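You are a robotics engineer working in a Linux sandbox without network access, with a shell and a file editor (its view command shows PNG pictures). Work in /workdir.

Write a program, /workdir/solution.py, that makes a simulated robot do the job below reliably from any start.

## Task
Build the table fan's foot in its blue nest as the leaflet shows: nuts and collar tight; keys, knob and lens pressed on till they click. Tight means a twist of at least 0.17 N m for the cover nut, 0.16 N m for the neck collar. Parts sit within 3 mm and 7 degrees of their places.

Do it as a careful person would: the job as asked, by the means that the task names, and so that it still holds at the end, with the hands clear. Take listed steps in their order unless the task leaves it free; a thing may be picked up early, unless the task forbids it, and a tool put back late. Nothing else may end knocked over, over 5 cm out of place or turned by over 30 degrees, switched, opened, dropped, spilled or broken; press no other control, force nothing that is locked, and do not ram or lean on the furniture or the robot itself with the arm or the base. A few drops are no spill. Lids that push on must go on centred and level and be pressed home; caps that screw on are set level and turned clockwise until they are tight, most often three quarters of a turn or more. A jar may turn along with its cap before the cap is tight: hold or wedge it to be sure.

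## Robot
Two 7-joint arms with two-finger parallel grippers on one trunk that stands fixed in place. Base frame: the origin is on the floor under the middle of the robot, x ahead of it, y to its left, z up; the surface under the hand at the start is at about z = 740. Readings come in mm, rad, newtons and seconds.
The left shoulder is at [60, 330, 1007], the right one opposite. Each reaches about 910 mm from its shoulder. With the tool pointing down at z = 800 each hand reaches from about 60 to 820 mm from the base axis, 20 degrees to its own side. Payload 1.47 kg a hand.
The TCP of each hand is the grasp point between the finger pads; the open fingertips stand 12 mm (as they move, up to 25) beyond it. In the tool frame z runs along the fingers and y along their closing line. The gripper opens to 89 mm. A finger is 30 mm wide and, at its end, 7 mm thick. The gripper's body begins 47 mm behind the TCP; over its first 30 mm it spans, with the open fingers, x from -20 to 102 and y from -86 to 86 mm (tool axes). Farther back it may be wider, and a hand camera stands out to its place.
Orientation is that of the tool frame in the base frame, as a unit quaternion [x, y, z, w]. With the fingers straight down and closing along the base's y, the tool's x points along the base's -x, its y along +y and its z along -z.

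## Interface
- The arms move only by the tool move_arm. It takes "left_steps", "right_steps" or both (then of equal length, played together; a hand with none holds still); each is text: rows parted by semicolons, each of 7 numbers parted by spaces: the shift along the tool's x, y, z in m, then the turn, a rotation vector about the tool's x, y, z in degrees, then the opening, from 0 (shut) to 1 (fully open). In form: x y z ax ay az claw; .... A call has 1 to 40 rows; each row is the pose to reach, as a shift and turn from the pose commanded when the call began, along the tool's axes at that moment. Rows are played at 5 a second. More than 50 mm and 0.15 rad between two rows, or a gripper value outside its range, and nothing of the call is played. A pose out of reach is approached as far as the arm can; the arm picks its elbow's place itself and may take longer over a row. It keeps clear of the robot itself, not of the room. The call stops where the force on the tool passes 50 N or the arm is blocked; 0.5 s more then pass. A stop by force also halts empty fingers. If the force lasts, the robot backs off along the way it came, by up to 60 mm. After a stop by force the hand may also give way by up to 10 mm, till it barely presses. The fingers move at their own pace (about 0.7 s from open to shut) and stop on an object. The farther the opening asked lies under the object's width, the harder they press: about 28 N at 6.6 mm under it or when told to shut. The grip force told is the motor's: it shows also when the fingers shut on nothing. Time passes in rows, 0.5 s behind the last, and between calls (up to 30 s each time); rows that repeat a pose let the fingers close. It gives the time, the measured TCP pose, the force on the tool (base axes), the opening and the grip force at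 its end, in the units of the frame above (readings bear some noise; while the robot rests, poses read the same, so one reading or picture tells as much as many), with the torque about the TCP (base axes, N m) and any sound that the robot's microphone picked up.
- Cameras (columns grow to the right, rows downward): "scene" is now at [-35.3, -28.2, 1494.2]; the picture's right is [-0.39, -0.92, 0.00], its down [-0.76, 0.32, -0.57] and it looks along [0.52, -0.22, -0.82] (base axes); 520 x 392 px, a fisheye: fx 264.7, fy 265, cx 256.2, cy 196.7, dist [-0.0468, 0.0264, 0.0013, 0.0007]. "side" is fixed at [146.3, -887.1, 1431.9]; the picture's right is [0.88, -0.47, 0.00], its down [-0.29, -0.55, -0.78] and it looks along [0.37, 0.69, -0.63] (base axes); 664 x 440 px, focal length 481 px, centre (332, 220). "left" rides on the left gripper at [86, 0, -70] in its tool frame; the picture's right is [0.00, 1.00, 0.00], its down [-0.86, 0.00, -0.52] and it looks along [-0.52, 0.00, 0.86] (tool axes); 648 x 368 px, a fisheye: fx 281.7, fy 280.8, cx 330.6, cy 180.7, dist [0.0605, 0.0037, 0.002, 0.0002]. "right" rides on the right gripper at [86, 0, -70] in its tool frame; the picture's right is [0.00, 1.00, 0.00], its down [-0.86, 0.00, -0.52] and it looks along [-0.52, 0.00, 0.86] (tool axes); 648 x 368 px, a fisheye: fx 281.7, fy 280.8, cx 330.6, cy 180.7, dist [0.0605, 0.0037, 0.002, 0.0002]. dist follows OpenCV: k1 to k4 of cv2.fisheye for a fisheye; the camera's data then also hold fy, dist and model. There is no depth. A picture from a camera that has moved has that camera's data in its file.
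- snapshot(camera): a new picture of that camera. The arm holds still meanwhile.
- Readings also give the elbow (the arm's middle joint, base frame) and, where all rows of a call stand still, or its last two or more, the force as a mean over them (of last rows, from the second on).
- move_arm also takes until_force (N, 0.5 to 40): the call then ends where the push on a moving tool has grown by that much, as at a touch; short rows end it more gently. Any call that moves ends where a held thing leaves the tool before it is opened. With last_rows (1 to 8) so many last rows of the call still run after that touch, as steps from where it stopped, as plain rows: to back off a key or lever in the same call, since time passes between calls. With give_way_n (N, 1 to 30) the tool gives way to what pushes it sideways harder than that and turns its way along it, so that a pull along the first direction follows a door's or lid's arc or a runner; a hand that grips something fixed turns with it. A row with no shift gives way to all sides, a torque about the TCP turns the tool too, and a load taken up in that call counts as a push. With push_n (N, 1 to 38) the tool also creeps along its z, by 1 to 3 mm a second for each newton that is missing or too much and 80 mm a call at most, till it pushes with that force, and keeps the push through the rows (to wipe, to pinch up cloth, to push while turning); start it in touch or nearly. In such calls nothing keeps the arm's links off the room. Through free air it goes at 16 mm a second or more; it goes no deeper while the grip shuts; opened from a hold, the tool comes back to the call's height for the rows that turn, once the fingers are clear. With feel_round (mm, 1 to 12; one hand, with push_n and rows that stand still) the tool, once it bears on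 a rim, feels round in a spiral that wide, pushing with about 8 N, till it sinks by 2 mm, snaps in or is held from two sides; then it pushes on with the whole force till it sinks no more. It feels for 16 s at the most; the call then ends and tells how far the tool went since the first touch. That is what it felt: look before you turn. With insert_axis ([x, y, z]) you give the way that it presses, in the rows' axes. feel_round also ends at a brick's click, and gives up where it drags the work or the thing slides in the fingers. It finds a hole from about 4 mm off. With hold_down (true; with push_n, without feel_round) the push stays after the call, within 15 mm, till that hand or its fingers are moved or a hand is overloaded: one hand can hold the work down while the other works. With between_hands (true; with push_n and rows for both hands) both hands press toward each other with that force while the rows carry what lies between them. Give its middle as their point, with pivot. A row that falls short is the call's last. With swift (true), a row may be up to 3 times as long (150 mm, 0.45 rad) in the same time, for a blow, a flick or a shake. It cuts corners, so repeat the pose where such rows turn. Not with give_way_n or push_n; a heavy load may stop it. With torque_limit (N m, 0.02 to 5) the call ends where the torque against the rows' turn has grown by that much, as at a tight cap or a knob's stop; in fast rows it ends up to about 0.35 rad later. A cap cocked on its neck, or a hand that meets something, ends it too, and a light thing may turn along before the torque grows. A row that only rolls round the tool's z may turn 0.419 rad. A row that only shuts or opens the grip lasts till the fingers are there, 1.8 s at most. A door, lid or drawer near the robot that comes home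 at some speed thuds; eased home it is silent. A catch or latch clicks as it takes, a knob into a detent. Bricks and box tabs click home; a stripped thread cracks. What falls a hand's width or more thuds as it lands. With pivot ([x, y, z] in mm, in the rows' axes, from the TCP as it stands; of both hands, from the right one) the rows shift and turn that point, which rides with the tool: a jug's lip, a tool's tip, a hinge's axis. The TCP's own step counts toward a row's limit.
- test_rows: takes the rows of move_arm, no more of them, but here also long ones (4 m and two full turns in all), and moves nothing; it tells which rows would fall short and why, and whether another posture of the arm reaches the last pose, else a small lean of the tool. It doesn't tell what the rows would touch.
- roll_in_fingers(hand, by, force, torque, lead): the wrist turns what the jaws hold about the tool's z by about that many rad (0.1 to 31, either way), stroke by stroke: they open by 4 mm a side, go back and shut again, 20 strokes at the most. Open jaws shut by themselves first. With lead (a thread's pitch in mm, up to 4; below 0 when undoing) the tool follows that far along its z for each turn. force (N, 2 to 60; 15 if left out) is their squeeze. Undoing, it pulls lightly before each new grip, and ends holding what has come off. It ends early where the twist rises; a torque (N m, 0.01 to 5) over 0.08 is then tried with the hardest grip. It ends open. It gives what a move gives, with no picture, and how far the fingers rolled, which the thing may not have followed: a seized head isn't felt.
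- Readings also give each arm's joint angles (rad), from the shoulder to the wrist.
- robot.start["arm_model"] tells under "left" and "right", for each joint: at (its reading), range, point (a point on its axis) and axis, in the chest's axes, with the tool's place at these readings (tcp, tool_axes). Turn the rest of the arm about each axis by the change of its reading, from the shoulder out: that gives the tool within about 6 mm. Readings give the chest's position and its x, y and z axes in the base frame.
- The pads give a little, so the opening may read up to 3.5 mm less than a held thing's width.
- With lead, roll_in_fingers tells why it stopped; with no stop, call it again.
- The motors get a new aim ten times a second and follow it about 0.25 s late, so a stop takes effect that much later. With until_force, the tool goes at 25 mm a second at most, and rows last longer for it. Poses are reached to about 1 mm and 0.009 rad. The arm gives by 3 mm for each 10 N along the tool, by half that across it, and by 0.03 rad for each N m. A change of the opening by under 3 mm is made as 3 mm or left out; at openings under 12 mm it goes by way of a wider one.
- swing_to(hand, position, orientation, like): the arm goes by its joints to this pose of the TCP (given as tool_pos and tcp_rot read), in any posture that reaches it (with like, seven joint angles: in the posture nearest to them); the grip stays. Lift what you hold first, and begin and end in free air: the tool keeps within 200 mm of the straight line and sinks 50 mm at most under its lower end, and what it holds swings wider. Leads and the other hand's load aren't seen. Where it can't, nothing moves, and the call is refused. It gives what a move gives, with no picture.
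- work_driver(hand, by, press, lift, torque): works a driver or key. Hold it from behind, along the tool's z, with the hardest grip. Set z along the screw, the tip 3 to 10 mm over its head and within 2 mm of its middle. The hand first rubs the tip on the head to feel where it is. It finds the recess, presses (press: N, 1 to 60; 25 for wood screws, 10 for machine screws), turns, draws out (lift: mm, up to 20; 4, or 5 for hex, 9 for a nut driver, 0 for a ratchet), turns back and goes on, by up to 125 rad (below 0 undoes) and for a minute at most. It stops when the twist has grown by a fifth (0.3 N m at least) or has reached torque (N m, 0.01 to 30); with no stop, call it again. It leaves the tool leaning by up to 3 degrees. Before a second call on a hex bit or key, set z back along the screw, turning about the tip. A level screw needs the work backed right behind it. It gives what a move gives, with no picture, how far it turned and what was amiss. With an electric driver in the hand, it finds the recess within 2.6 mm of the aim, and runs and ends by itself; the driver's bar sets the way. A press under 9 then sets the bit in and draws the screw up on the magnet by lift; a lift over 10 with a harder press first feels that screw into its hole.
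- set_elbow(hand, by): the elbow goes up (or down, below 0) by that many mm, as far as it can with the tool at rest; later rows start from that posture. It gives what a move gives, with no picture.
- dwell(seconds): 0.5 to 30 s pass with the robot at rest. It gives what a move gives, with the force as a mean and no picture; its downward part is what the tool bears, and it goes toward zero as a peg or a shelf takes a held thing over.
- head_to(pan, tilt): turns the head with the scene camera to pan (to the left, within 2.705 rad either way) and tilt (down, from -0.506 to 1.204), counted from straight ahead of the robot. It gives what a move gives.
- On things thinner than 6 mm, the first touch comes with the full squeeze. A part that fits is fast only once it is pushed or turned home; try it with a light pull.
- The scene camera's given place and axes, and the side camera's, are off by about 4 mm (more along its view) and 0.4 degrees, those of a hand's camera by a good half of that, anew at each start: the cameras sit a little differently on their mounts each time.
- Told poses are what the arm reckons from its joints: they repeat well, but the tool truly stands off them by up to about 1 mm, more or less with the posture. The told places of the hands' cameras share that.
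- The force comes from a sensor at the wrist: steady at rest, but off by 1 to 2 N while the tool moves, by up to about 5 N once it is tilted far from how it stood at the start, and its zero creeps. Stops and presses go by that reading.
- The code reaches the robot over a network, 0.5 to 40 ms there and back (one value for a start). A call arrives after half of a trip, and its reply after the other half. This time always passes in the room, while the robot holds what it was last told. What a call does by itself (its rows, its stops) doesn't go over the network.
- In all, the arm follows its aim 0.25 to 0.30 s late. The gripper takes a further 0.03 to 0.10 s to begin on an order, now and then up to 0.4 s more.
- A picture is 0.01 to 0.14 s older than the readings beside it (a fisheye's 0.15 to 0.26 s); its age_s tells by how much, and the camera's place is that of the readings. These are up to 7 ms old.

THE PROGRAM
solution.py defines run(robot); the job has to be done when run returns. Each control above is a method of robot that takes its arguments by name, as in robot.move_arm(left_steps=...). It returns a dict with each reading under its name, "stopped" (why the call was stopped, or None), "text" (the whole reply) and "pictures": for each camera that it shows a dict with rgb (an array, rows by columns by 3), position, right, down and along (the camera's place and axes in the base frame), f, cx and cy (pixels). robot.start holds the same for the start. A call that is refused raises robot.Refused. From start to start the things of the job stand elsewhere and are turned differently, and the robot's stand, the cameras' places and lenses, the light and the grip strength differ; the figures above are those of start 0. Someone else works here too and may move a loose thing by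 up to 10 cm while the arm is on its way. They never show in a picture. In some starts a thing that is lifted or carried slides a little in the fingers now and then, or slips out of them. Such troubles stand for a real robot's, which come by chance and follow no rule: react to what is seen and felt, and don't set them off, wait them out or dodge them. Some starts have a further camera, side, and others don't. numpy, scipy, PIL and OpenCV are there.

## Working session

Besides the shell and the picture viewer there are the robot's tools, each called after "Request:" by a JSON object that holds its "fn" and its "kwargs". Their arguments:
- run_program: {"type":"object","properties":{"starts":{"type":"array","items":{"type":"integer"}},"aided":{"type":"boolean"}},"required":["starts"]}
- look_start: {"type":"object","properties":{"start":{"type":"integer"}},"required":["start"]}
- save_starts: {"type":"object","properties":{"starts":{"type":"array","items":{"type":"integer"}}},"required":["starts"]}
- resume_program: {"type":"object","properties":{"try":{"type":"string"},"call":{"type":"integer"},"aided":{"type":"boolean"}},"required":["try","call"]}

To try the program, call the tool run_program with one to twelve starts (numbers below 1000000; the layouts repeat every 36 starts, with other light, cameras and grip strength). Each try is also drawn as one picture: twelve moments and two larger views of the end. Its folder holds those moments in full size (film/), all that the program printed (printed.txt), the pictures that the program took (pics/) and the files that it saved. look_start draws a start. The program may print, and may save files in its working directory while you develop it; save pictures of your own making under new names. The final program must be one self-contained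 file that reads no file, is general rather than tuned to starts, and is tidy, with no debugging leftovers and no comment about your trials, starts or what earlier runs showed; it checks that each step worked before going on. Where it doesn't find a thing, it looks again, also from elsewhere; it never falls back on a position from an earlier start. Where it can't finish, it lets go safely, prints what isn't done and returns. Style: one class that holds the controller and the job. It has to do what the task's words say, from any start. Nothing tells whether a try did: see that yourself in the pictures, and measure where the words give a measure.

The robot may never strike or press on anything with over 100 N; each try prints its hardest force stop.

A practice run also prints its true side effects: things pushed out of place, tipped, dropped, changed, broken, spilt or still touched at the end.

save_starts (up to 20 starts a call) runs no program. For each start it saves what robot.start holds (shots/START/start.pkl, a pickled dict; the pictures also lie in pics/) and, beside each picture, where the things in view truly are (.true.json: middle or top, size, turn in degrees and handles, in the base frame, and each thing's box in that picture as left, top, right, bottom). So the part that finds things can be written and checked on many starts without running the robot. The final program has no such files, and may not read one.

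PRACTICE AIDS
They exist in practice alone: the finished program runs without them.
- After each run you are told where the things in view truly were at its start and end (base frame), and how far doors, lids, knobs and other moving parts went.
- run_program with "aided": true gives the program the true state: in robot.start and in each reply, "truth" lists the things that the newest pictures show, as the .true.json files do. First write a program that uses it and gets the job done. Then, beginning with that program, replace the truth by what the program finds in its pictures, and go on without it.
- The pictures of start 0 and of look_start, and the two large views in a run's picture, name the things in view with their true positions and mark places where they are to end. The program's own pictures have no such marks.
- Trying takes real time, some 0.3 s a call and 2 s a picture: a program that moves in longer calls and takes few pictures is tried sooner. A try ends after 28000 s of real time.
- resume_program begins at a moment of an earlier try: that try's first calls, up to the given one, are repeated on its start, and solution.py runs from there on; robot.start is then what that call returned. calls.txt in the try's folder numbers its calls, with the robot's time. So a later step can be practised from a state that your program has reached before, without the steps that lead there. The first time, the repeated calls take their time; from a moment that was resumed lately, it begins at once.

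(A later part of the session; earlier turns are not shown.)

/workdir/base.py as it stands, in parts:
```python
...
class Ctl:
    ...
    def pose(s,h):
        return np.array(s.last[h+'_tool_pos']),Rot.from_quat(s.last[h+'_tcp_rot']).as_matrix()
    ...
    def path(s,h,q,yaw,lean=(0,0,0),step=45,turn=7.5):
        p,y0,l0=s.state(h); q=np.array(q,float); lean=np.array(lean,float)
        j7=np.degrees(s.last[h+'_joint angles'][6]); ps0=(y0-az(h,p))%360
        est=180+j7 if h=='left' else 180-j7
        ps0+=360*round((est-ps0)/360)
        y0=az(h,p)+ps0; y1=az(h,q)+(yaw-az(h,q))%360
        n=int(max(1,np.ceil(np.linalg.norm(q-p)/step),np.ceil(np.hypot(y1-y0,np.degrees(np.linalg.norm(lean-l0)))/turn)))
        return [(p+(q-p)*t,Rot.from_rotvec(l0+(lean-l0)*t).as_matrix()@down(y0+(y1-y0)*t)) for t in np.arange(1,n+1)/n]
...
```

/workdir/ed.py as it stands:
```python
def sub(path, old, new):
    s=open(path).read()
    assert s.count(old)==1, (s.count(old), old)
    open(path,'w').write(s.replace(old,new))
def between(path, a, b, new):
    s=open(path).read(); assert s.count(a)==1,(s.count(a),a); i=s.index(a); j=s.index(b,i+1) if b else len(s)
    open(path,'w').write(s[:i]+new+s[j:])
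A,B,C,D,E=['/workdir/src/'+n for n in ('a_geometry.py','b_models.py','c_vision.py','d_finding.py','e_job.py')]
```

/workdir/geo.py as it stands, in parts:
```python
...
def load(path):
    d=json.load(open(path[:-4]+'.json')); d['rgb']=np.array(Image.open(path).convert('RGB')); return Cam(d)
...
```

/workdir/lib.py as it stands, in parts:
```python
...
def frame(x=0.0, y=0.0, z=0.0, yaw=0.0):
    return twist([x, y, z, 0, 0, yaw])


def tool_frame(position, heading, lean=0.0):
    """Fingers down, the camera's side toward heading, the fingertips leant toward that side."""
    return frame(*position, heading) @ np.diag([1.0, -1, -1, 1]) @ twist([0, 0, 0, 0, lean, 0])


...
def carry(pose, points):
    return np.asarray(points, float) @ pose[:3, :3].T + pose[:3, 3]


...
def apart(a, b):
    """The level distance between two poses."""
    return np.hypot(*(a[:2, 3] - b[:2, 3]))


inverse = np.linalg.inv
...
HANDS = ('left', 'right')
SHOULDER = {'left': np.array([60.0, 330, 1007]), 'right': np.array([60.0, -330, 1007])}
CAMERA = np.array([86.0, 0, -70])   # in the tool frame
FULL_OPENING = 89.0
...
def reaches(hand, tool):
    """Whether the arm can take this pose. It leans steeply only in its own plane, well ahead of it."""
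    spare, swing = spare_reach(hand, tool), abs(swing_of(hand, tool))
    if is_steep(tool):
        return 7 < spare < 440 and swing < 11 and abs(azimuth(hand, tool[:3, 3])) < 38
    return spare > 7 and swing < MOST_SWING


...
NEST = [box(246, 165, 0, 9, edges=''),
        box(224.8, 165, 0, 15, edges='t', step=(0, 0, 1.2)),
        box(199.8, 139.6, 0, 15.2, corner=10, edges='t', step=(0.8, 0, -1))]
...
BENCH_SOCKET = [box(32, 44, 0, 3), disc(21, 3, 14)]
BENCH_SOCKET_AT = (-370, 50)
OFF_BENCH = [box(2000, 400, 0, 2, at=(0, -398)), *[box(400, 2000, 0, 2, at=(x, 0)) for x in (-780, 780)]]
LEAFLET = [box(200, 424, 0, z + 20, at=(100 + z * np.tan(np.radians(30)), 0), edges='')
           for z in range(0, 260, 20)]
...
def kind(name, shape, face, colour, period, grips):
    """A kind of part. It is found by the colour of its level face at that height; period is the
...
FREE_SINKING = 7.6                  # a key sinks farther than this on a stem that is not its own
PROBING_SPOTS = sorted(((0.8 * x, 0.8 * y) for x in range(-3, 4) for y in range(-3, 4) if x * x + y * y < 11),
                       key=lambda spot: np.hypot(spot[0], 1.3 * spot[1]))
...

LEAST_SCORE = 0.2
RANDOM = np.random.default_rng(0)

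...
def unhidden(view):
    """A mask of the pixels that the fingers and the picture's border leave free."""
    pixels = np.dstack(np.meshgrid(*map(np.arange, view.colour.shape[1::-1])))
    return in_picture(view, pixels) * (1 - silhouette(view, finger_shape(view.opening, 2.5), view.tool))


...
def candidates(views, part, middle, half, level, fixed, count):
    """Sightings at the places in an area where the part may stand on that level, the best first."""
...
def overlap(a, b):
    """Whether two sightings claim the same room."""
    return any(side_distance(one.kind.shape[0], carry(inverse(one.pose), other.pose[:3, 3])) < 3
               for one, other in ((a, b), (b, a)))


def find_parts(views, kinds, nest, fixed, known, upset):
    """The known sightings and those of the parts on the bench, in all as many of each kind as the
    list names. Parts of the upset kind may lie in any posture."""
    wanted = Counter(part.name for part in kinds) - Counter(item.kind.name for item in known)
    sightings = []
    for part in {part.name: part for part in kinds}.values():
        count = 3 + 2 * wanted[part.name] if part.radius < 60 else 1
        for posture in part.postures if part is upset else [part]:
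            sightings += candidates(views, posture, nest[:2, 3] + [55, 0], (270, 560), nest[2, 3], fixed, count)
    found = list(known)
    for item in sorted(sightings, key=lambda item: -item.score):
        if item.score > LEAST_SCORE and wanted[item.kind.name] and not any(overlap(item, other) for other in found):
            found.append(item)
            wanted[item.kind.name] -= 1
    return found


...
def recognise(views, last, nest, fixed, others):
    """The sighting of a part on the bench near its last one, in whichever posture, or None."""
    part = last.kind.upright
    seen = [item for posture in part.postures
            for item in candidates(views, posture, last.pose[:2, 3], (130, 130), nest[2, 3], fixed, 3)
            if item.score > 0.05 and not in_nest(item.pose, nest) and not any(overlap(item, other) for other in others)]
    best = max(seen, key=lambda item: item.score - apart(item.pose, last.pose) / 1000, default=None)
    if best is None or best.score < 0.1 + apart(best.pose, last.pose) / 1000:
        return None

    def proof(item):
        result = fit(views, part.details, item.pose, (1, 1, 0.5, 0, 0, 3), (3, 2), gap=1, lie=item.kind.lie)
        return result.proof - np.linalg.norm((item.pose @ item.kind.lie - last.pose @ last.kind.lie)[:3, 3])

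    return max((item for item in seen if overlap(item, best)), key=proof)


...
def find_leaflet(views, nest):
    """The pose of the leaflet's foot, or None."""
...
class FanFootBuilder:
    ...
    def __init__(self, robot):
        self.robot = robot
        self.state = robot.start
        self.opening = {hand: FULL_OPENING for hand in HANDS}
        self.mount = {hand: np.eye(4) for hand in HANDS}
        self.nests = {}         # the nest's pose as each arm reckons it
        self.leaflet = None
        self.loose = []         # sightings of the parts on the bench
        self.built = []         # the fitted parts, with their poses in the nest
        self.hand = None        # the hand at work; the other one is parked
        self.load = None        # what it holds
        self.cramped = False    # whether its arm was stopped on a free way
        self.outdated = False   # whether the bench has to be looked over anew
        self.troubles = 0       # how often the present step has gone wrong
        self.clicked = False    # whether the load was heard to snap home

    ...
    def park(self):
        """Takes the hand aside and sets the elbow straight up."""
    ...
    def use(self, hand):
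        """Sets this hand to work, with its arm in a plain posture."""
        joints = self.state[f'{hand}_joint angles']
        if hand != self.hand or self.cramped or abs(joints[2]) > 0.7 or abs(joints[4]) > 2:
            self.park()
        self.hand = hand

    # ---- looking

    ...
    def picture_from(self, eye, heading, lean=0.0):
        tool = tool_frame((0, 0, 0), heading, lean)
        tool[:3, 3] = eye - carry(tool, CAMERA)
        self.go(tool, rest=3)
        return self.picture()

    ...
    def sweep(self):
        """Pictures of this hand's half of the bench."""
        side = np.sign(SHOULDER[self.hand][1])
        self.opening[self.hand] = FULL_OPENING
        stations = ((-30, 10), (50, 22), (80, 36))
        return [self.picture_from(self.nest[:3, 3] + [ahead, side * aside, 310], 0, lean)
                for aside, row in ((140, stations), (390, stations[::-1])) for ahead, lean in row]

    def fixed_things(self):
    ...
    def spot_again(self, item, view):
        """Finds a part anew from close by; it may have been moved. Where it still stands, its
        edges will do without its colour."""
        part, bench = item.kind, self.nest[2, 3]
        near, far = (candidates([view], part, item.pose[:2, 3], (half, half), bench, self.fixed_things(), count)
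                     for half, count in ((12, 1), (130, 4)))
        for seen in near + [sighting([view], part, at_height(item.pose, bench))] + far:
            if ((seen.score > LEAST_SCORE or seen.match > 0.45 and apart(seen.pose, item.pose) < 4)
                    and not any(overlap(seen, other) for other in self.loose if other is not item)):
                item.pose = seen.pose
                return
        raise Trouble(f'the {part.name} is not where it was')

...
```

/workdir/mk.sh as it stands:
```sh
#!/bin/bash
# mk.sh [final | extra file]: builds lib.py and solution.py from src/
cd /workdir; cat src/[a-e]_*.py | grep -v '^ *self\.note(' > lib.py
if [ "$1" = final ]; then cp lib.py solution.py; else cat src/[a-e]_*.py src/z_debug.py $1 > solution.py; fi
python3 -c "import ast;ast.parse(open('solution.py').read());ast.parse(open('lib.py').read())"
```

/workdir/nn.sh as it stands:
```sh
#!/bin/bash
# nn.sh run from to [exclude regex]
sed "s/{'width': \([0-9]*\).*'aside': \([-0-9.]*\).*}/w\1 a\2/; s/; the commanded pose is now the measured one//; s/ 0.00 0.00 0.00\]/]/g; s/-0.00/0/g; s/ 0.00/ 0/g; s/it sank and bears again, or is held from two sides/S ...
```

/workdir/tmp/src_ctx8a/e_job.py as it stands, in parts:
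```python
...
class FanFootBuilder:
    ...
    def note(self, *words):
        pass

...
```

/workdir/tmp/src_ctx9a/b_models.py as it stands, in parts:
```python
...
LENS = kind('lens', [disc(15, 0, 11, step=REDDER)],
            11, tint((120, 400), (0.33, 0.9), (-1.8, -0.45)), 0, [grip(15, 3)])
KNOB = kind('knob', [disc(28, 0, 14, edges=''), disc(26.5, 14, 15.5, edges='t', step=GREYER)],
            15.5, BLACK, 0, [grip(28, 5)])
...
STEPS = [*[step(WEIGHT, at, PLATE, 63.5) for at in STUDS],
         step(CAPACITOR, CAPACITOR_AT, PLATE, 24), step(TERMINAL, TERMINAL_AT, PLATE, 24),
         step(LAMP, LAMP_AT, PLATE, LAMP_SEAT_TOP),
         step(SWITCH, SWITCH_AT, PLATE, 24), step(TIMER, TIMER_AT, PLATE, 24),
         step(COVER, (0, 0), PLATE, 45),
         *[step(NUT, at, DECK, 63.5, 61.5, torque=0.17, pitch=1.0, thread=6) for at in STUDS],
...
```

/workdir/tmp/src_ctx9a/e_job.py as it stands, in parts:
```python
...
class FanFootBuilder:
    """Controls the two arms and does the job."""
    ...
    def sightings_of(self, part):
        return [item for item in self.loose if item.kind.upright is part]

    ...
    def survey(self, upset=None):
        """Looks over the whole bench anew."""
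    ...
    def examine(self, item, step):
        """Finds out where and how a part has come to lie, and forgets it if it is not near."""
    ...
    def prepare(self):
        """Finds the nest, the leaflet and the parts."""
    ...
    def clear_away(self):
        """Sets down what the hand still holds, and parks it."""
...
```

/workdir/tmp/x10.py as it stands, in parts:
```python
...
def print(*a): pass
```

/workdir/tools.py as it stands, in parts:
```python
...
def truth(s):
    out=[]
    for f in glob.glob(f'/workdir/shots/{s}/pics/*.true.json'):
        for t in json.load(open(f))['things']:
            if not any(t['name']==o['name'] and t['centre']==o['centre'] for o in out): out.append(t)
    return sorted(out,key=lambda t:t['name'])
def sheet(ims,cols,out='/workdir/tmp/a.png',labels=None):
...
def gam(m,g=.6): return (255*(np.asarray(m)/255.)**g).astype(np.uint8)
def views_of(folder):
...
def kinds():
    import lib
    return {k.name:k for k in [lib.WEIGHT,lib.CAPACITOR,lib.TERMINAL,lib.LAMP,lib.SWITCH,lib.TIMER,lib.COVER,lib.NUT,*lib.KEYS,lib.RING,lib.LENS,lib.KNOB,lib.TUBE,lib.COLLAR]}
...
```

```bash
cd /workdir && cat > tmp/s2.py <<'EOF'
import sys,glob; sys.path.insert(0,'/workdir')
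from tools import *
import lib; cv2.setNumThreads(0)
from lib import *
from multiprocessing import Pool
def job(a):
    d,name,k=a
    V,D=views_of('/workdir/runs/'+d)
    V=[v for v in V if 'sweep' in v.where][12*k:12*k+12]
    nest=V[-1].nest
    for v in V: v.mask=unhidden(v)
    leaf=find_leaflet(V,nest)
    fixed=[(NEST, nest), (OFF_BENCH, nest), (LEAFLET, leaf),(BENCH_SOCKET, nest @ frame(*BENCH_SOCKET_AT, yaw=90))]
    part=kinds()[name]; out=[]
    for j,p in enumerate(part.postures):
        out.append([(float(round(i.score,2)),float(round(i.match,2)),i.pose[:2,3].round().astype(int).tolist()) for i in candidates(V,p,nest[:2,3]+[55,0],(270,560),nest[2,3],fixed,5)])
    return a,out
if __name__=='__main__':
    with Pool(2) as p:
        for a,r in p.imap(job,[('037_start135','knob',0),('037_start135','knob',1),('037_start133','lens',0),('035_start120','switch',0),('035_start127','trim ring',0)]):
            print(a)
            for x in r: print('   ',x)
EOF
OMP_NUM_THREADS=1 timeout 500 python3 -u tmp/s2.py; ./nn.sh 037_start135 1330 1459 "" 150; python3 - <<'EOF'
import pickle,glob,numpy as np,sys
sys.path.insert(0,'/workdir')
import lib
for f in sorted(glob.glob('/workdir/tmp/found*.pkl')): 
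    print(f,type(pickle.load(open(f,'rb'))))
EOF
cat tmp/mkfound.py
```

```text
('037_start135', 'knob', 0)
    [(0.18, 0.34, [339, 73]), (0.17, 0.35, [459, 290]), (0.12, 0.2, [717, 349]), (0.07, 0.17, [548, 221]), (0.05, 0.18, [550, 241])]
    [(0.37, 0.43, [352, 65]), (0.34, 0.39, [352, 66]), (0.23, 0.23, [289, 558]), (0.23, 0.26, [291, -18]), (0.22, 0.24, [291, 48]), (0.22, 0.25, [289, -18]), (0.21, 0.22, [287, 47]), (0.2, 0.2, [291, 551]), (0.18, 0.22, [285, -42]), (0.15, 0.22, [281, -45])]
    [(0.25, 0.44, [459, 289]), (0.23, 0.35, [343, 75]), (0.19, 0.3, [716, 349]), (0.15, 0.4, [446, 260]), (0.14, 0.31, [429, 224])]
('037_start135', 'knob', 1)
    [(0.21, 0.3, [288, -224]), (0.13, 0.22, [287, -251]), (0.1, 0.18, [286, -518]), (0.08, 0.28, [409, -423]), (-0.05, 0.23, [392, -429])]
    [(0.3, 0.31, [293, -561]), (0.28, 0.28, [291, -561]), (0.22, 0.27, [294, -177]), (0.22, 0.24, [289, -18]), (0.21, 0.23, [291, -18]), (0.21, 0.23, [291, 48]), (0.21, 0.22, [293, 21]), (0.19, 0.21, [291, 22]), (0.18, 0.22, [289, -179]), (0.16, 0.22, [295, 52])]
    [(0.46, 0.67, [289, -224]), (0.18, 0.25, [282, 17]), (0.18, 0.24, [282, -14]), (0.17, 0.26, [286, -511]), (0.16, 0.26, [288, -251])]
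('037_start133', 'lens', 0)
    [(0.22, 0.48, [446, -312])]
    [(0.21, 0.54, [447, -312]), (0.19, 0.47, [447, -312])]
    [(0.23, 0.51, [446, -313])]
('035_start120', 'switch', 0)
    [(0.29, 0.31, [750, 44]), (0.07, 0.19, [739, 95]), (0.02, 0.25, [735, -231])]
    [(0.49, 0.55, [755, 45]), (0.32, 0.36, [755, 45]), (0.09, 0.32, [745, 99]), (0.05, 0.27, [744, 108])]
('035_start127', 'trim ring', 0)
    [(0.31, 0.81, [499, -488]), (0.1, 0.29, [443, -258]), (0.07, 0.2, [815, -235]), (0.02, 0.14, [666, -535]), (0.0, 0.11, [799, -411])]
1334.6 #681   slide -0.25 14.80
1334.6 #681   nest [0.24 -0.21 0.05 -0.10 0.05 0.05] 0.79
1342.2 #686   lowered [0.42 -0.15 -1.50 0.33 -0.24 0.07] [-0.29 0.02 -1.20]
1343.8 #687   press 8.00 823.40 [-1.73 -0.33 -8.80] False
1345.3 #688   press 13.33 823.30 [-2.26 -0.40 -13.51] False
1346.9 #689     >> heard: snap
1346.9 #689   press 18.67 821.60 [-1.28 0.04 -16.51] True
1435.5 #739   examined -3 [288.5 -224.6 740.2] [0.00 0 1.00] 0.19 0.39 0
1435.5 #739 knob right w28 a0 0 True [288.5 -224.6 740.2] 6.00
1458.8 #741   seen [-0.35 0.81 0] 0.35 0.19
1458.8 #741   seen [-0.38 0.82 0] 0.36 0.19
1458.8 #741   seen [-0.34 0.81 0] 0.35 0.19
1458.8 #741 TROUBLE the knob is not where it was
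/workdir/tmp/found0.pkl <class 'dict'>
/workdir/tmp/found1.pkl <class 'dict'>
/workdir/tmp/found10.pkl <class 'dict'>
/workdir/tmp/found11.pkl <class 'dict'>
/workdir/tmp/found12.pkl <class 'dict'>
/workdir/tmp/found13.pkl <class 'dict'>
/workdir/tmp/found14.pkl <class 'dict'>
/workdir/tmp/found15.pkl <class 'dict'>
/workdir/tmp/found16.pkl <class 'dict'>
/workdir/tmp/found17.pkl <class 'dict'>
/workdir/tmp/found18.pkl <class 'dict'>
/workdir/tmp/found19.pkl <class 'dict'>
/workdir/tmp/found2.pkl <class 'dict'>
/workdir/tmp/found20.pkl <class 'dict'>
/workdir/tmp/found21.pkl <class 'dict'>
/workdir/tmp/found22.pkl <class 'dict'>
/workdir/tmp/found23.pkl <class 'dict'>
/workdir/tmp/found24.pkl <class 'dict'>
/workdir/tmp/found25.pkl <class 'dict'>
/workdir/tmp/found26.pkl <class 'dict'>
/workdir/tmp/found27.pkl <class 'dict'>
/workdir/tmp/found28.pkl <class 'dict'>
/workdir/tmp/found29.pkl <class 'dict'>
/workdir/tmp/found3.pkl <class 'dict'>
/workdir/tmp/found30.pkl <class 'dict'>
/workdir/tmp/found31.pkl <class 'dict'>
/workdir/tmp/found32.pkl <class 'dict'>
/workdir/tmp/found33.pkl <class 'dict'>
/workdir/tmp/found34.pkl <class 'dict'>
/workdir/tmp/found35.pkl <class 'dict'>
/workdir/tmp/found4.pkl <class 'dict'>
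/workdir/tmp/found5.pkl <class 'dict'>
/workdir/tmp/found6.pkl <class 'dict'>
/workdir/tmp/found7.pkl <class 'dict'>
/workdir/tmp/found8.pkl <class 'dict'>
/workdir/tmp/found9.pkl <class 'dict'>
import sys,os; sys.path.insert(0,'/workdir')
from tools import *; from lib import *
import lib
from multiprocessing import Pool
def one(s):
    F=sorted(f for k in (s,s+36,s+72,s+108,s+144) for f in glob.glob(f'/workdir/runs/*_start{k}') if int(f.split('/')[-1][:3])>=23 and os.path.exists(f+'/log.pkl'))
    if not F: return print(s,'none')
    folder=F[-1]; D=pickle.load(open(folder+'/log.pkl','rb'))
    P=[f for f in sorted(glob.glob(f'{folder}/pics/*.png'),key=lambda f:int(f.split('/')[-1].split('_')[0])) if '/000_' not in f and ('left' in f or 'right' in f)]
    S=[]
    for f,m in zip(P,D['log']):
        if 'sweep' in m['where'] and len(S)<12:
            rgb=np.array(Image.open(f).convert('RGB')); c=cv2.GaussianBlur(rgb.astype(np.float32),(0,0),0.7); v=Record(**{**m,'colour':c,'tones':tones_of(c)}); v.mask=unhidden(v); S.append(v)
    b=FanFootBuilder(Record(start={})); b.nests=D['nest']; b.hand='left'; b.leaflet=find_leaflet(S,b.nest); b.take_stock(S)
    pickle.dump(dict(nest=b.nest,leaflet=b.leaflet,parts=[(i.kind.name,i.pose) for i in b.loose]),open(f'/workdir/tmp/found{s}.pkl','wb')); print(s,len(b.loose),end='; ',flush=True)
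with Pool(2) as p: p.map(one,[s for s in range(36) if not os.path.exists(f'/workdir/tmp/found{s}.pkl')],1)
```

```bash
cd /workdir && python3 tmp/c2.py 037 | grep collar; python3 - <<'EOF'
from ed import *
sub(B,"""PROBING_SPOTS = sorted(((0.8 * x, 0.8 * y) for x in range(-3, 4) for y in range(-3, 4) if x * x + y * y < 11),""",
"""PROBING_SPOTS = sorted(((0.8 * x, 0.8 * y) for x in range(-5, 6) for y in range(-3, 4) if 2 * x * x + 5 * y * y < 52),""")
sub(D,"""    list names. Parts of the upset kind may lie in any posture.\"\"\"""","""    list names. Parts of the upset kind may lie in any posture, and fainter sightings of them count.\"\"\"""")
sub(D,"""        if item.score > LEAST_SCORE and wanted[item.kind.name] and not any(overlap(item, other) for other in found):
""","""        least = FAINT_SCORE if item.kind.upright is upset else CLEAR_SCORE
        if item.score > least and wanted[item.kind.name] and not any(overlap(item, other) for other in found):
""")
sub(D,"LEAST_SCORE = 0.2\n","CLEAR_SCORE, FAINT_SCORE = 0.2, 0.1\n")
sub(D,"best.score < 0.1 + apart","best.score < FAINT_SCORE + apart")
sub(E,"""            if ((seen.score > LEAST_SCORE or seen.match > 0.45 and apart(seen.pose, item.pose) < 4)
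""","""            stayed = apart(seen.pose, item.pose) < 4 and (seen.match > 0.45 or seen.score > FAINT_SCORE)
            if ((stayed or seen.score > CLEAR_SCORE)
""")
sub(E,"""Where it still stands, its
        edges will do without its colour.""","""Where it still stands, a
        faint sighting or its edges alone will do.""")
sub(E,'''        """Pictures of this hand's half of the bench."""
        side = np.sign(SHOULDER[self.hand][1])
        self.opening[self.hand] = FULL_OPENING
        stations = ((-30, 10), (50, 22), (80, 36))
        return [self.picture_from(self.nest[:3, 3] + [ahead, side * aside, 310], 0, lean)
                for aside, row in ((140, stations), (390, stations[::-1])) for ahead, lean in row]
''','''        """Pictures of this hand's half of the bench, from other places than the last time."""
        side, shift = np.sign(SHOULDER[self.hand][1]), (0, 60, -50)[self.surveys % 3]
        self.opening[self.hand] = FULL_OPENING
        stations = ((-30 - abs(shift), 10), (50, 22), (80, 36))
        return [self.picture_from(self.nest[:3, 3] + [ahead, side * (aside + shift), 310], 0, lean)
                for aside, row in ((140, stations), (390, stations[::-1])) for ahead, lean in row]
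''')
sub(E,"""        self.park()
        views = []
        for hand in HANDS:""","""        self.park()
        self.surveys += 1
        views = []
        for hand in HANDS:""")
sub(E,"""        self.troubles = 0       # how""","""        self.surveys = 0        # how often that was done
        self.troubles = 0       # how""")
EOF
./mk.sh; awk 'length>120' lib.py; grep -n "LEAST_SCORE" src/*; grep -n "def reaches" -A22 src/*.py; python3 - <<'EOF'
import pickle,glob,numpy as np
from lib import *
N={tuple(pickle.load(open(f,'rb'))['nest'][:2,3].round(-1)) for f in glob.glob('tmp/found*.pkl')}
print(sorted((int(a),int(b)) for a,b in N))
for shift in (0,60,-50):
  R=[]
  for n in N:
    for hand in HANDS:
        side=np.sign(SHOULDER[hand][1])
        for aside in (140,390):
            for ahead,lean in ((-30-abs(shift),10),(50,22),(80,36)):
                t=tool_frame((0,0,0),0,lean); t[:3,3]=np.array([*n,740])+[ahead,side*(aside+shift),310]-carry(t,CAMERA)
                w=carry(t,[0,0,-247]); R.append((np.linalg.norm(w-SHOULDER[hand]),np.hypot(*(w-SHOULDER[hand])[:2]),reaches(hand,t)))
  R=np.array(R); print(shift,R.min(0),R.max(0))
E=[]
for s in range(36):
    d=pickle.load(open(f'tmp/found{s}.pkl','rb'))
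    for n,p in d['parts']:
        q=carry(inverse(d['nest']),p[:3,3]); E.append((round(q[1]+198),round(580-abs(q[0])),s,n))
print(sorted(E)[:6]); print(sorted(E,key=lambda e:e[1])[:4])
EOF
```

```text
collar 12 tried [1, 2, 5, 7]
src/b_models.py:32:def reaches(hand, tool):
src/b_models.py-33-    """Whether the arm can take this pose. It leans steeply only in its own plane, well ahead of it."""
src/b_models.py-34-    spare, swing = spare_reach(hand, tool), abs(swing_of(hand, tool))
src/b_models.py-35-    if is_steep(tool):
src/b_models.py-36-        return 7 < spare < 440 and swing < 11 and abs(azimuth(hand, tool[:3, 3])) < 38
src/b_models.py-37-    return spare > 7 and swing < MOST_SWING
src/b_models.py-38-
src/b_models.py-39-
src/b_models.py-40-def tip_depth(opening):
src/b_models.py-41-    """How far the fingertips stand beyond the TCP: their links swing on an arc."""
src/b_models.py-42-    return np.sqrt(55 ** 2 - (opening / 2 - 9) ** 2) - 29.8
src/b_models.py-43-
src/b_models.py-44-
src/b_models.py-45-def finger_shape(opening, margin=0.0):
src/b_models.py-46-    """The two fingers with their links, in the tool frame."""
src/b_models.py-47-    tip = tip_depth(opening)
src/b_models.py-48-    return [box(width + 2 * margin, thickness + 2 * margin, tip - upper, tip - lower + margin,
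src/b_models.py-49-                at=(0, side * (opening + thickness) / 2), edges='')
src/b_models.py-50-            for side in (1, -1)
src/b_models.py-51-            for width, thickness, lower, upper in ((30, 7, 0, 17), (32, 13, 16, 41),
src/b_models.py-52-                                                   (38, 22, 40, 53), (38, 43, 52, 76))]
src/b_models.py-53-
src/b_models.py-54-
[(480, -50), (480, 0), (490, -50), (490, 0), (530, -100), (530, -50), (530, 50), (530, 100), (540, -100), (540, -50), (540, 0), (540, 50), (540, 100), (580, -50), (580, 0), (580, 50), (580, 100), (590, -100), (590, -50), (590, 0), (590, 100), (640, -50), (640, 0)]
0 [341.2413665  274.75284784   1.        ] [567.80506983 542.37613782   1.        ]
60 [303.14546594 225.70031169   1.        ] [545.16290898 518.62498482   1.        ]
-50 [302.4708079  224.79334246   1.        ] [590.67977562 566.27897266   1.        ]
[(0, 356, 27, 'knob'), (4, 562, 22, 'capacitor'), (14, 382, 20, 'switch'), (15, 264, 33, 'trim ring'), (16, 351, 19, 'yellow key'), (16, 378, 33, 'white key')]
[(188, 64, 16, 'timer'), (192, 81, 9, 'timer'), (300, 84, 2, 'nut'), (167, 97, 30, 'collar')]
```

```bash
cd /workdir && python3 - <<'EOF'
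import pickle,glob,numpy as np
from lib import *
from tools import *
for s,name in ((22,'capacitor'),(20,'switch'),(33,'trim ring')):
    d=pickle.load(open(f'tmp/found{s}.pkl','rb'))
    print(s,d['nest'][:2,3].round(),[p[:2,3].round() for n,p in d['parts'] if n==name],[t['centre'] for t in truth(s) if name in t['name']])
EOF
ls -d runs/*start22 runs/*start130 runs/*start58 runs/*start94 2>/dev/null; grep -h " capacitor " runs/035_start130/notes.txt | cut -c1-160; head -2 runs/035_start130/notes.txt | cut -c1-100
```

```text
22 [585.  -1.] [array([391.,  18.])] [[478.0, -26.0, 756.0]]
20 [535. -50.] [array([351., 148.])] [[351.0, 147.0, 764.0]]
33 [635. -50.] [array([ 452., -366.])] [[451.0, -367.0, 744.0]]
runs/016_start22
runs/017_start22
runs/019_start22
runs/023_start22
runs/033_start22
runs/035_start130
 193.8 #121 capacitor right {'width': 20, 'aside': np.float64(7.2264050918008325)} 0 False [478.1 -24.82 739.9 0.00 0.00 53.1] -2.51
 231.0 #142 capacitor right {'width': 38, 'aside': 0} 0 True [465.6 -19.35 739.7 0.00 0.00 98.2] 10.72
  34.1 #19 calibrated [584.8 -0.41 739.7 -0.00 -0.00 -90.3] 0.71 [1.04 0.17 0.08 0.09 -0.18 0.41]
  77.3 #46 calibrated [585.5 0.52 739.9 0.00 0.00 -89.8] 0.68 [3.01 1.45 1.98 0.04 0.16 -0.32]
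```

```bash
cd /workdir && for r in 033 023; do grep -m1 -A14 " capacitor " runs/${r}_start22/notes.txt | cut -c1-170; done; sed -n 1,24p src/d_finding.py; sed -n 43,57p src/d_finding.py; sed -n 74,98p src/d_finding.py; python3 - <<'EOF'
from tools import *
V,D=views_of('/workdir/runs/033_start22')
V=[v for v in V if 'sweep' in v.where][:12]
sheet([gam(V[i].rgb,.8) for i in (0,1,6,7)],2)
EOF
```

```text
 276.7 #180 capacitor left {'width': 38, 'aside': 0} 0 True [390.7 17.80 740.0 0.00 0.00 89.8] 10.62
 279.1 #182   seen [-0.90 9.49 0.00 0.00 0.00 0.33] 0.33 0.18
 279.1 #182 TROUBLE the capacitor is not where it was
 292.4 #189   examined -3 [476.9 -26.44 740.0 0.00 0.00 52.6] [0.00 0.00 1.00] 0.73 0.82 0
 307.7 #195   examined -3 [477.2 -26.40 740.0 0.00 0.00 53.1] [0.00 0.00 1.00] 0.41 0.67 0
 307.7 #195 capacitor right {'width': 20, 'aside': np.float64(7.2264050918008325)} 0 False [477.2 -26.40 740.0 0.00 0.00 53.1] -2.41
 337.6 #199   seen [1.61 -0.52 0.10 0.00 0.00 1.13] 0.50 0.42
 344.5 #203   astride [-1.30 -0.43 0.00 0.00 0.00 -1.04] 0.55 [-1.63 -0.30 -0.60 0.00 0.00 -0.80] 0.46
 347.4 #206   gripped 19.90 [-0.05 -0.14 0.00 0.00 0.00 0.09] 0.54 [0.20 -0.14 -0.44 0.15 -0.21 0.09]
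 358.4 #211   set down [465.0 -20.30 739.4 0.27 -0.18 83.0]
 361.9 #214 capacitor right {'width': 20, 'aside': 0} 0 True [465.0 -20.30 740.1 0.00 0.00 83.0] 10.44
 363.5 #216   seen [2.01 -0.60 0.00 0.00 0.00 1.79] 0.59 0.52
 370.5 #220   astride [-1.35 1.17 0.00 0.00 0.00 -0.77] 0.47 [0.21 0.32 1.33 0.00 0.00 -1.84] 0.44
 373.6 #223   gripped 19.90 [-0.58 0.37 0.00 0.00 0.00 -0.38] 0.37 [-0.41 0.37 -0.04 0.01 -0.16 -0.38]
 374.3 #224 DROP capacitor 0.00 [18.43 -120.2 1.33]
 604.2 #327   LOOK capacitor 0 [-0.62 -0.86 0.00 0.00 0.00 -0.13] 0.40
 604.2 #327 TURN capacitor left 20.00 14 False [477.5 -26.36 739.8 0.00 0.00 143.0] -86.33 176.57 -8.01 245.87 0.97
 619.0 #333   astride [0.26 -0.21 0.00 0.00 0.00 -0.54] 0.57 [0.32 0.03 0.38 0.00 0.00 -0.83] 0.70
 621.9 #336   gripped 19.90 [0.01 -0.55 0.00 0.00 0.00 0.82] 0.73 [0.01 -0.32 0.49 0.03 -0.04 0.82]
 634.1 #341   set down [444.7 -40.6 740.1 -0.03 0.41 -142.0]
 637.8 #344 TURN capacitor right 38.00 55 True [444.7 -40.6 739.8 -0.00 -0.00 -142.0] 1.04 375.73 -5.57 179.20 3.25
 662.0 #353   astride [-0.22 -0.48 0.00 0.00 0.00 -0.70] 0.70 [-0.52 -0.39 -0.82 0.00 0.00 -0.64] 0.75
 664.9 #356   gripped 38.10 [-0.08 -0.00 0.00 0.00 0.00 0.51] 0.77 [0.15 -0.00 -0.04 -0.05 0.10 0.51]
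 680.1 #363   set down [424.5 -240.1 745.7 -0.25 0.60 -172.4]
 697.2 #373   LOOK capacitor 1 [0.71 -0.00 0.00 0.00 0.00 1.28] 0.64
 697.2 #373 TURN capacitor right 38.00 -35 True [425.2 -240.0 740.1 0.00 0.00 8.84] -4.86 182.78 7.95 397.04 0.20
 709.4 #379   astride [-1.89 -0.13 0.00 0.00 0.00 -0.05] 0.79 [-0.04 -0.10 0.34 0.00 0.00 -0.05] 0.61
 711.2 #381   gripped 38.10 [-0.57 -0.39 0.00 0.00 0.00 1.39] 0.69 [-1.02 -0.39 0.27 0.22 -0.04 1.39]
 725.9 #388   set down [505.2 -199.9 741.2 -0.86 -1.17 -68.1]
 746.5 #400   LOOK capacitor 0 [-0.17 0.09 0.00 -0.00 -0.00 -179.1] 0.55


# --------------------------------------------------------------------------------- finding parts

CLEAR_SCORE, FAINT_SCORE = 0.2, 0.1
RANDOM = np.random.default_rng(0)


def silhouette(view, shape, pose):
    """A mask of the pixels that the shape covers."""
    mask = np.zeros(view.colour.shape[:2], np.float32)
    for prism in shape:
        if not prism.hole:
            hull = cv2.convexHull(project(view, carry(pose, corners_of(prism))).astype(np.int32))
            cv2.fillConvexPoly(mask, hull, 1)
    return mask


def unhidden(view):
    """A mask of the pixels that the fingers and the picture's border leave free."""
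    pixels = np.dstack(np.meshgrid(*map(np.arange, view.colour.shape[1::-1])))
    return in_picture(view, pixels) * (1 - silhouette(view, finger_shape(view.opening, 2.5), view.tool))


def colour_map(views, colour, grid):
    """How well the grid's points have the colour, over the views that see them from nearby."""
    total, weights = np.zeros(grid.shape[:2]), np.full(grid.shape[:2], 0.05)
    for view in views:
        eye = view.pose[:3, 3]
        near = np.ix_(np.abs(grid[:, 0, 1] - eye[1]) < 300, np.abs(grid[0, :, 0] - eye[0]) < 300)
        if grid[near].size:
            pixels = project(view, grid[near])
            distance = np.linalg.norm(grid[near][..., :2] - eye[:2], axis=2)
            weight = sample(view.mask, pixels) * np.clip((300 - distance) / 130, 0, 1)
            total[near] += weight * likeness(sample(view.tones, pixels), colour)
            weights[near] += weight
    return (total / weights).astype(np.float32)


def face_and_margin(part, z, gap, yaw=0.0):
    """A level grid round the part, with the masks of its face and of a margin round its body."""
    grid = level_grid((0, 0), (part.radius + 8,) * 2, z, gap)
    points = carry(frame(yaw=-yaw), grid)
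    body = within(part.shape, points + [0, 0, 0.5 if z == 0 else -0.5], 0)
    distance = gap * cv2.distanceTransform((~body).astype(np.uint8), cv2.DIST_L2, 3)
    return grid, body & ~within(part.shape, points + [0, 0, 2], 0), (distance > 2) & (distance < 7)


def colour_shares(views, part, pose):
    """How well the part's colour shows on its face, and on the ground round it."""
    gap = 1 + part.radius / 30
    top, face, _ = face_and_margin(part, part.face, gap)
    foot, _, margin = face_and_margin(part, 0, gap)
    shares = []
    for points in (carry(pose, top[face]), carry(pose, foot[margin])):
        seen = []
        for view in views:
            pixels = project(view, points)[None]
            free = (sample(view.mask, pixels)[0] > 0.5) & in_sight(points, view.pose[:3, 3],
                                                                   [(part.shape, pose)])
            seen += list(likeness(sample(view.tones, pixels)[0, free], part.colour))
        shares.append(sum(seen) / max(len(seen), len(points) / 3))
    return shares
```

View /workdir/tmp/a.png

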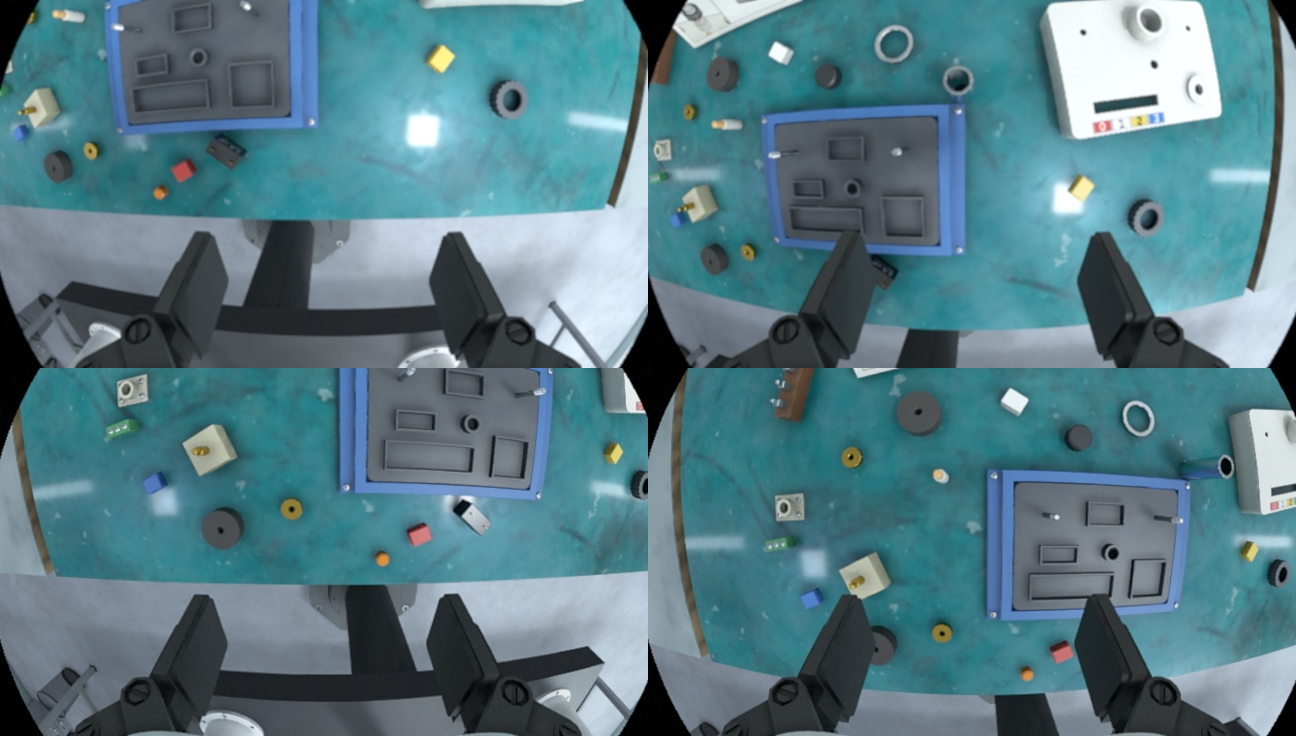

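```bash
cd /workdir && cat > tmp/x13.py <<'EOF'
# search practice: forget a part, seek it thrice
CAP = 1500
def _build(self):
    self.prepare()
    for part in (KNOB, LENS, KNOB, KNOB):
        st = next(s for s in STEPS if s.kind is part)
        self.note('HAD', part.name, [(i.pose[:2, 3].round().tolist(), round(float(i.score), 2)) for i in self.sightings_of(part)].__repr__(), len(self.loose))
        self.survey(upset=part)
        self.note('GOT', self.surveys, [(i.pose[:2, 3].round().tolist(), round(float(i.score), 2)) for i in self.sightings_of(part)].__repr__(), len(self.loose),
                  sorted((round(float(i.score), 2), i.kind.name) for i in self.loose)[:2].__repr__())
        for item in self.sightings_of(part):
            self.examine(item, st)
    self.clear_away()
FanFootBuilder.build = _build
EOF
./mk.sh tmp/x13.py
```

```text
(no output)
```

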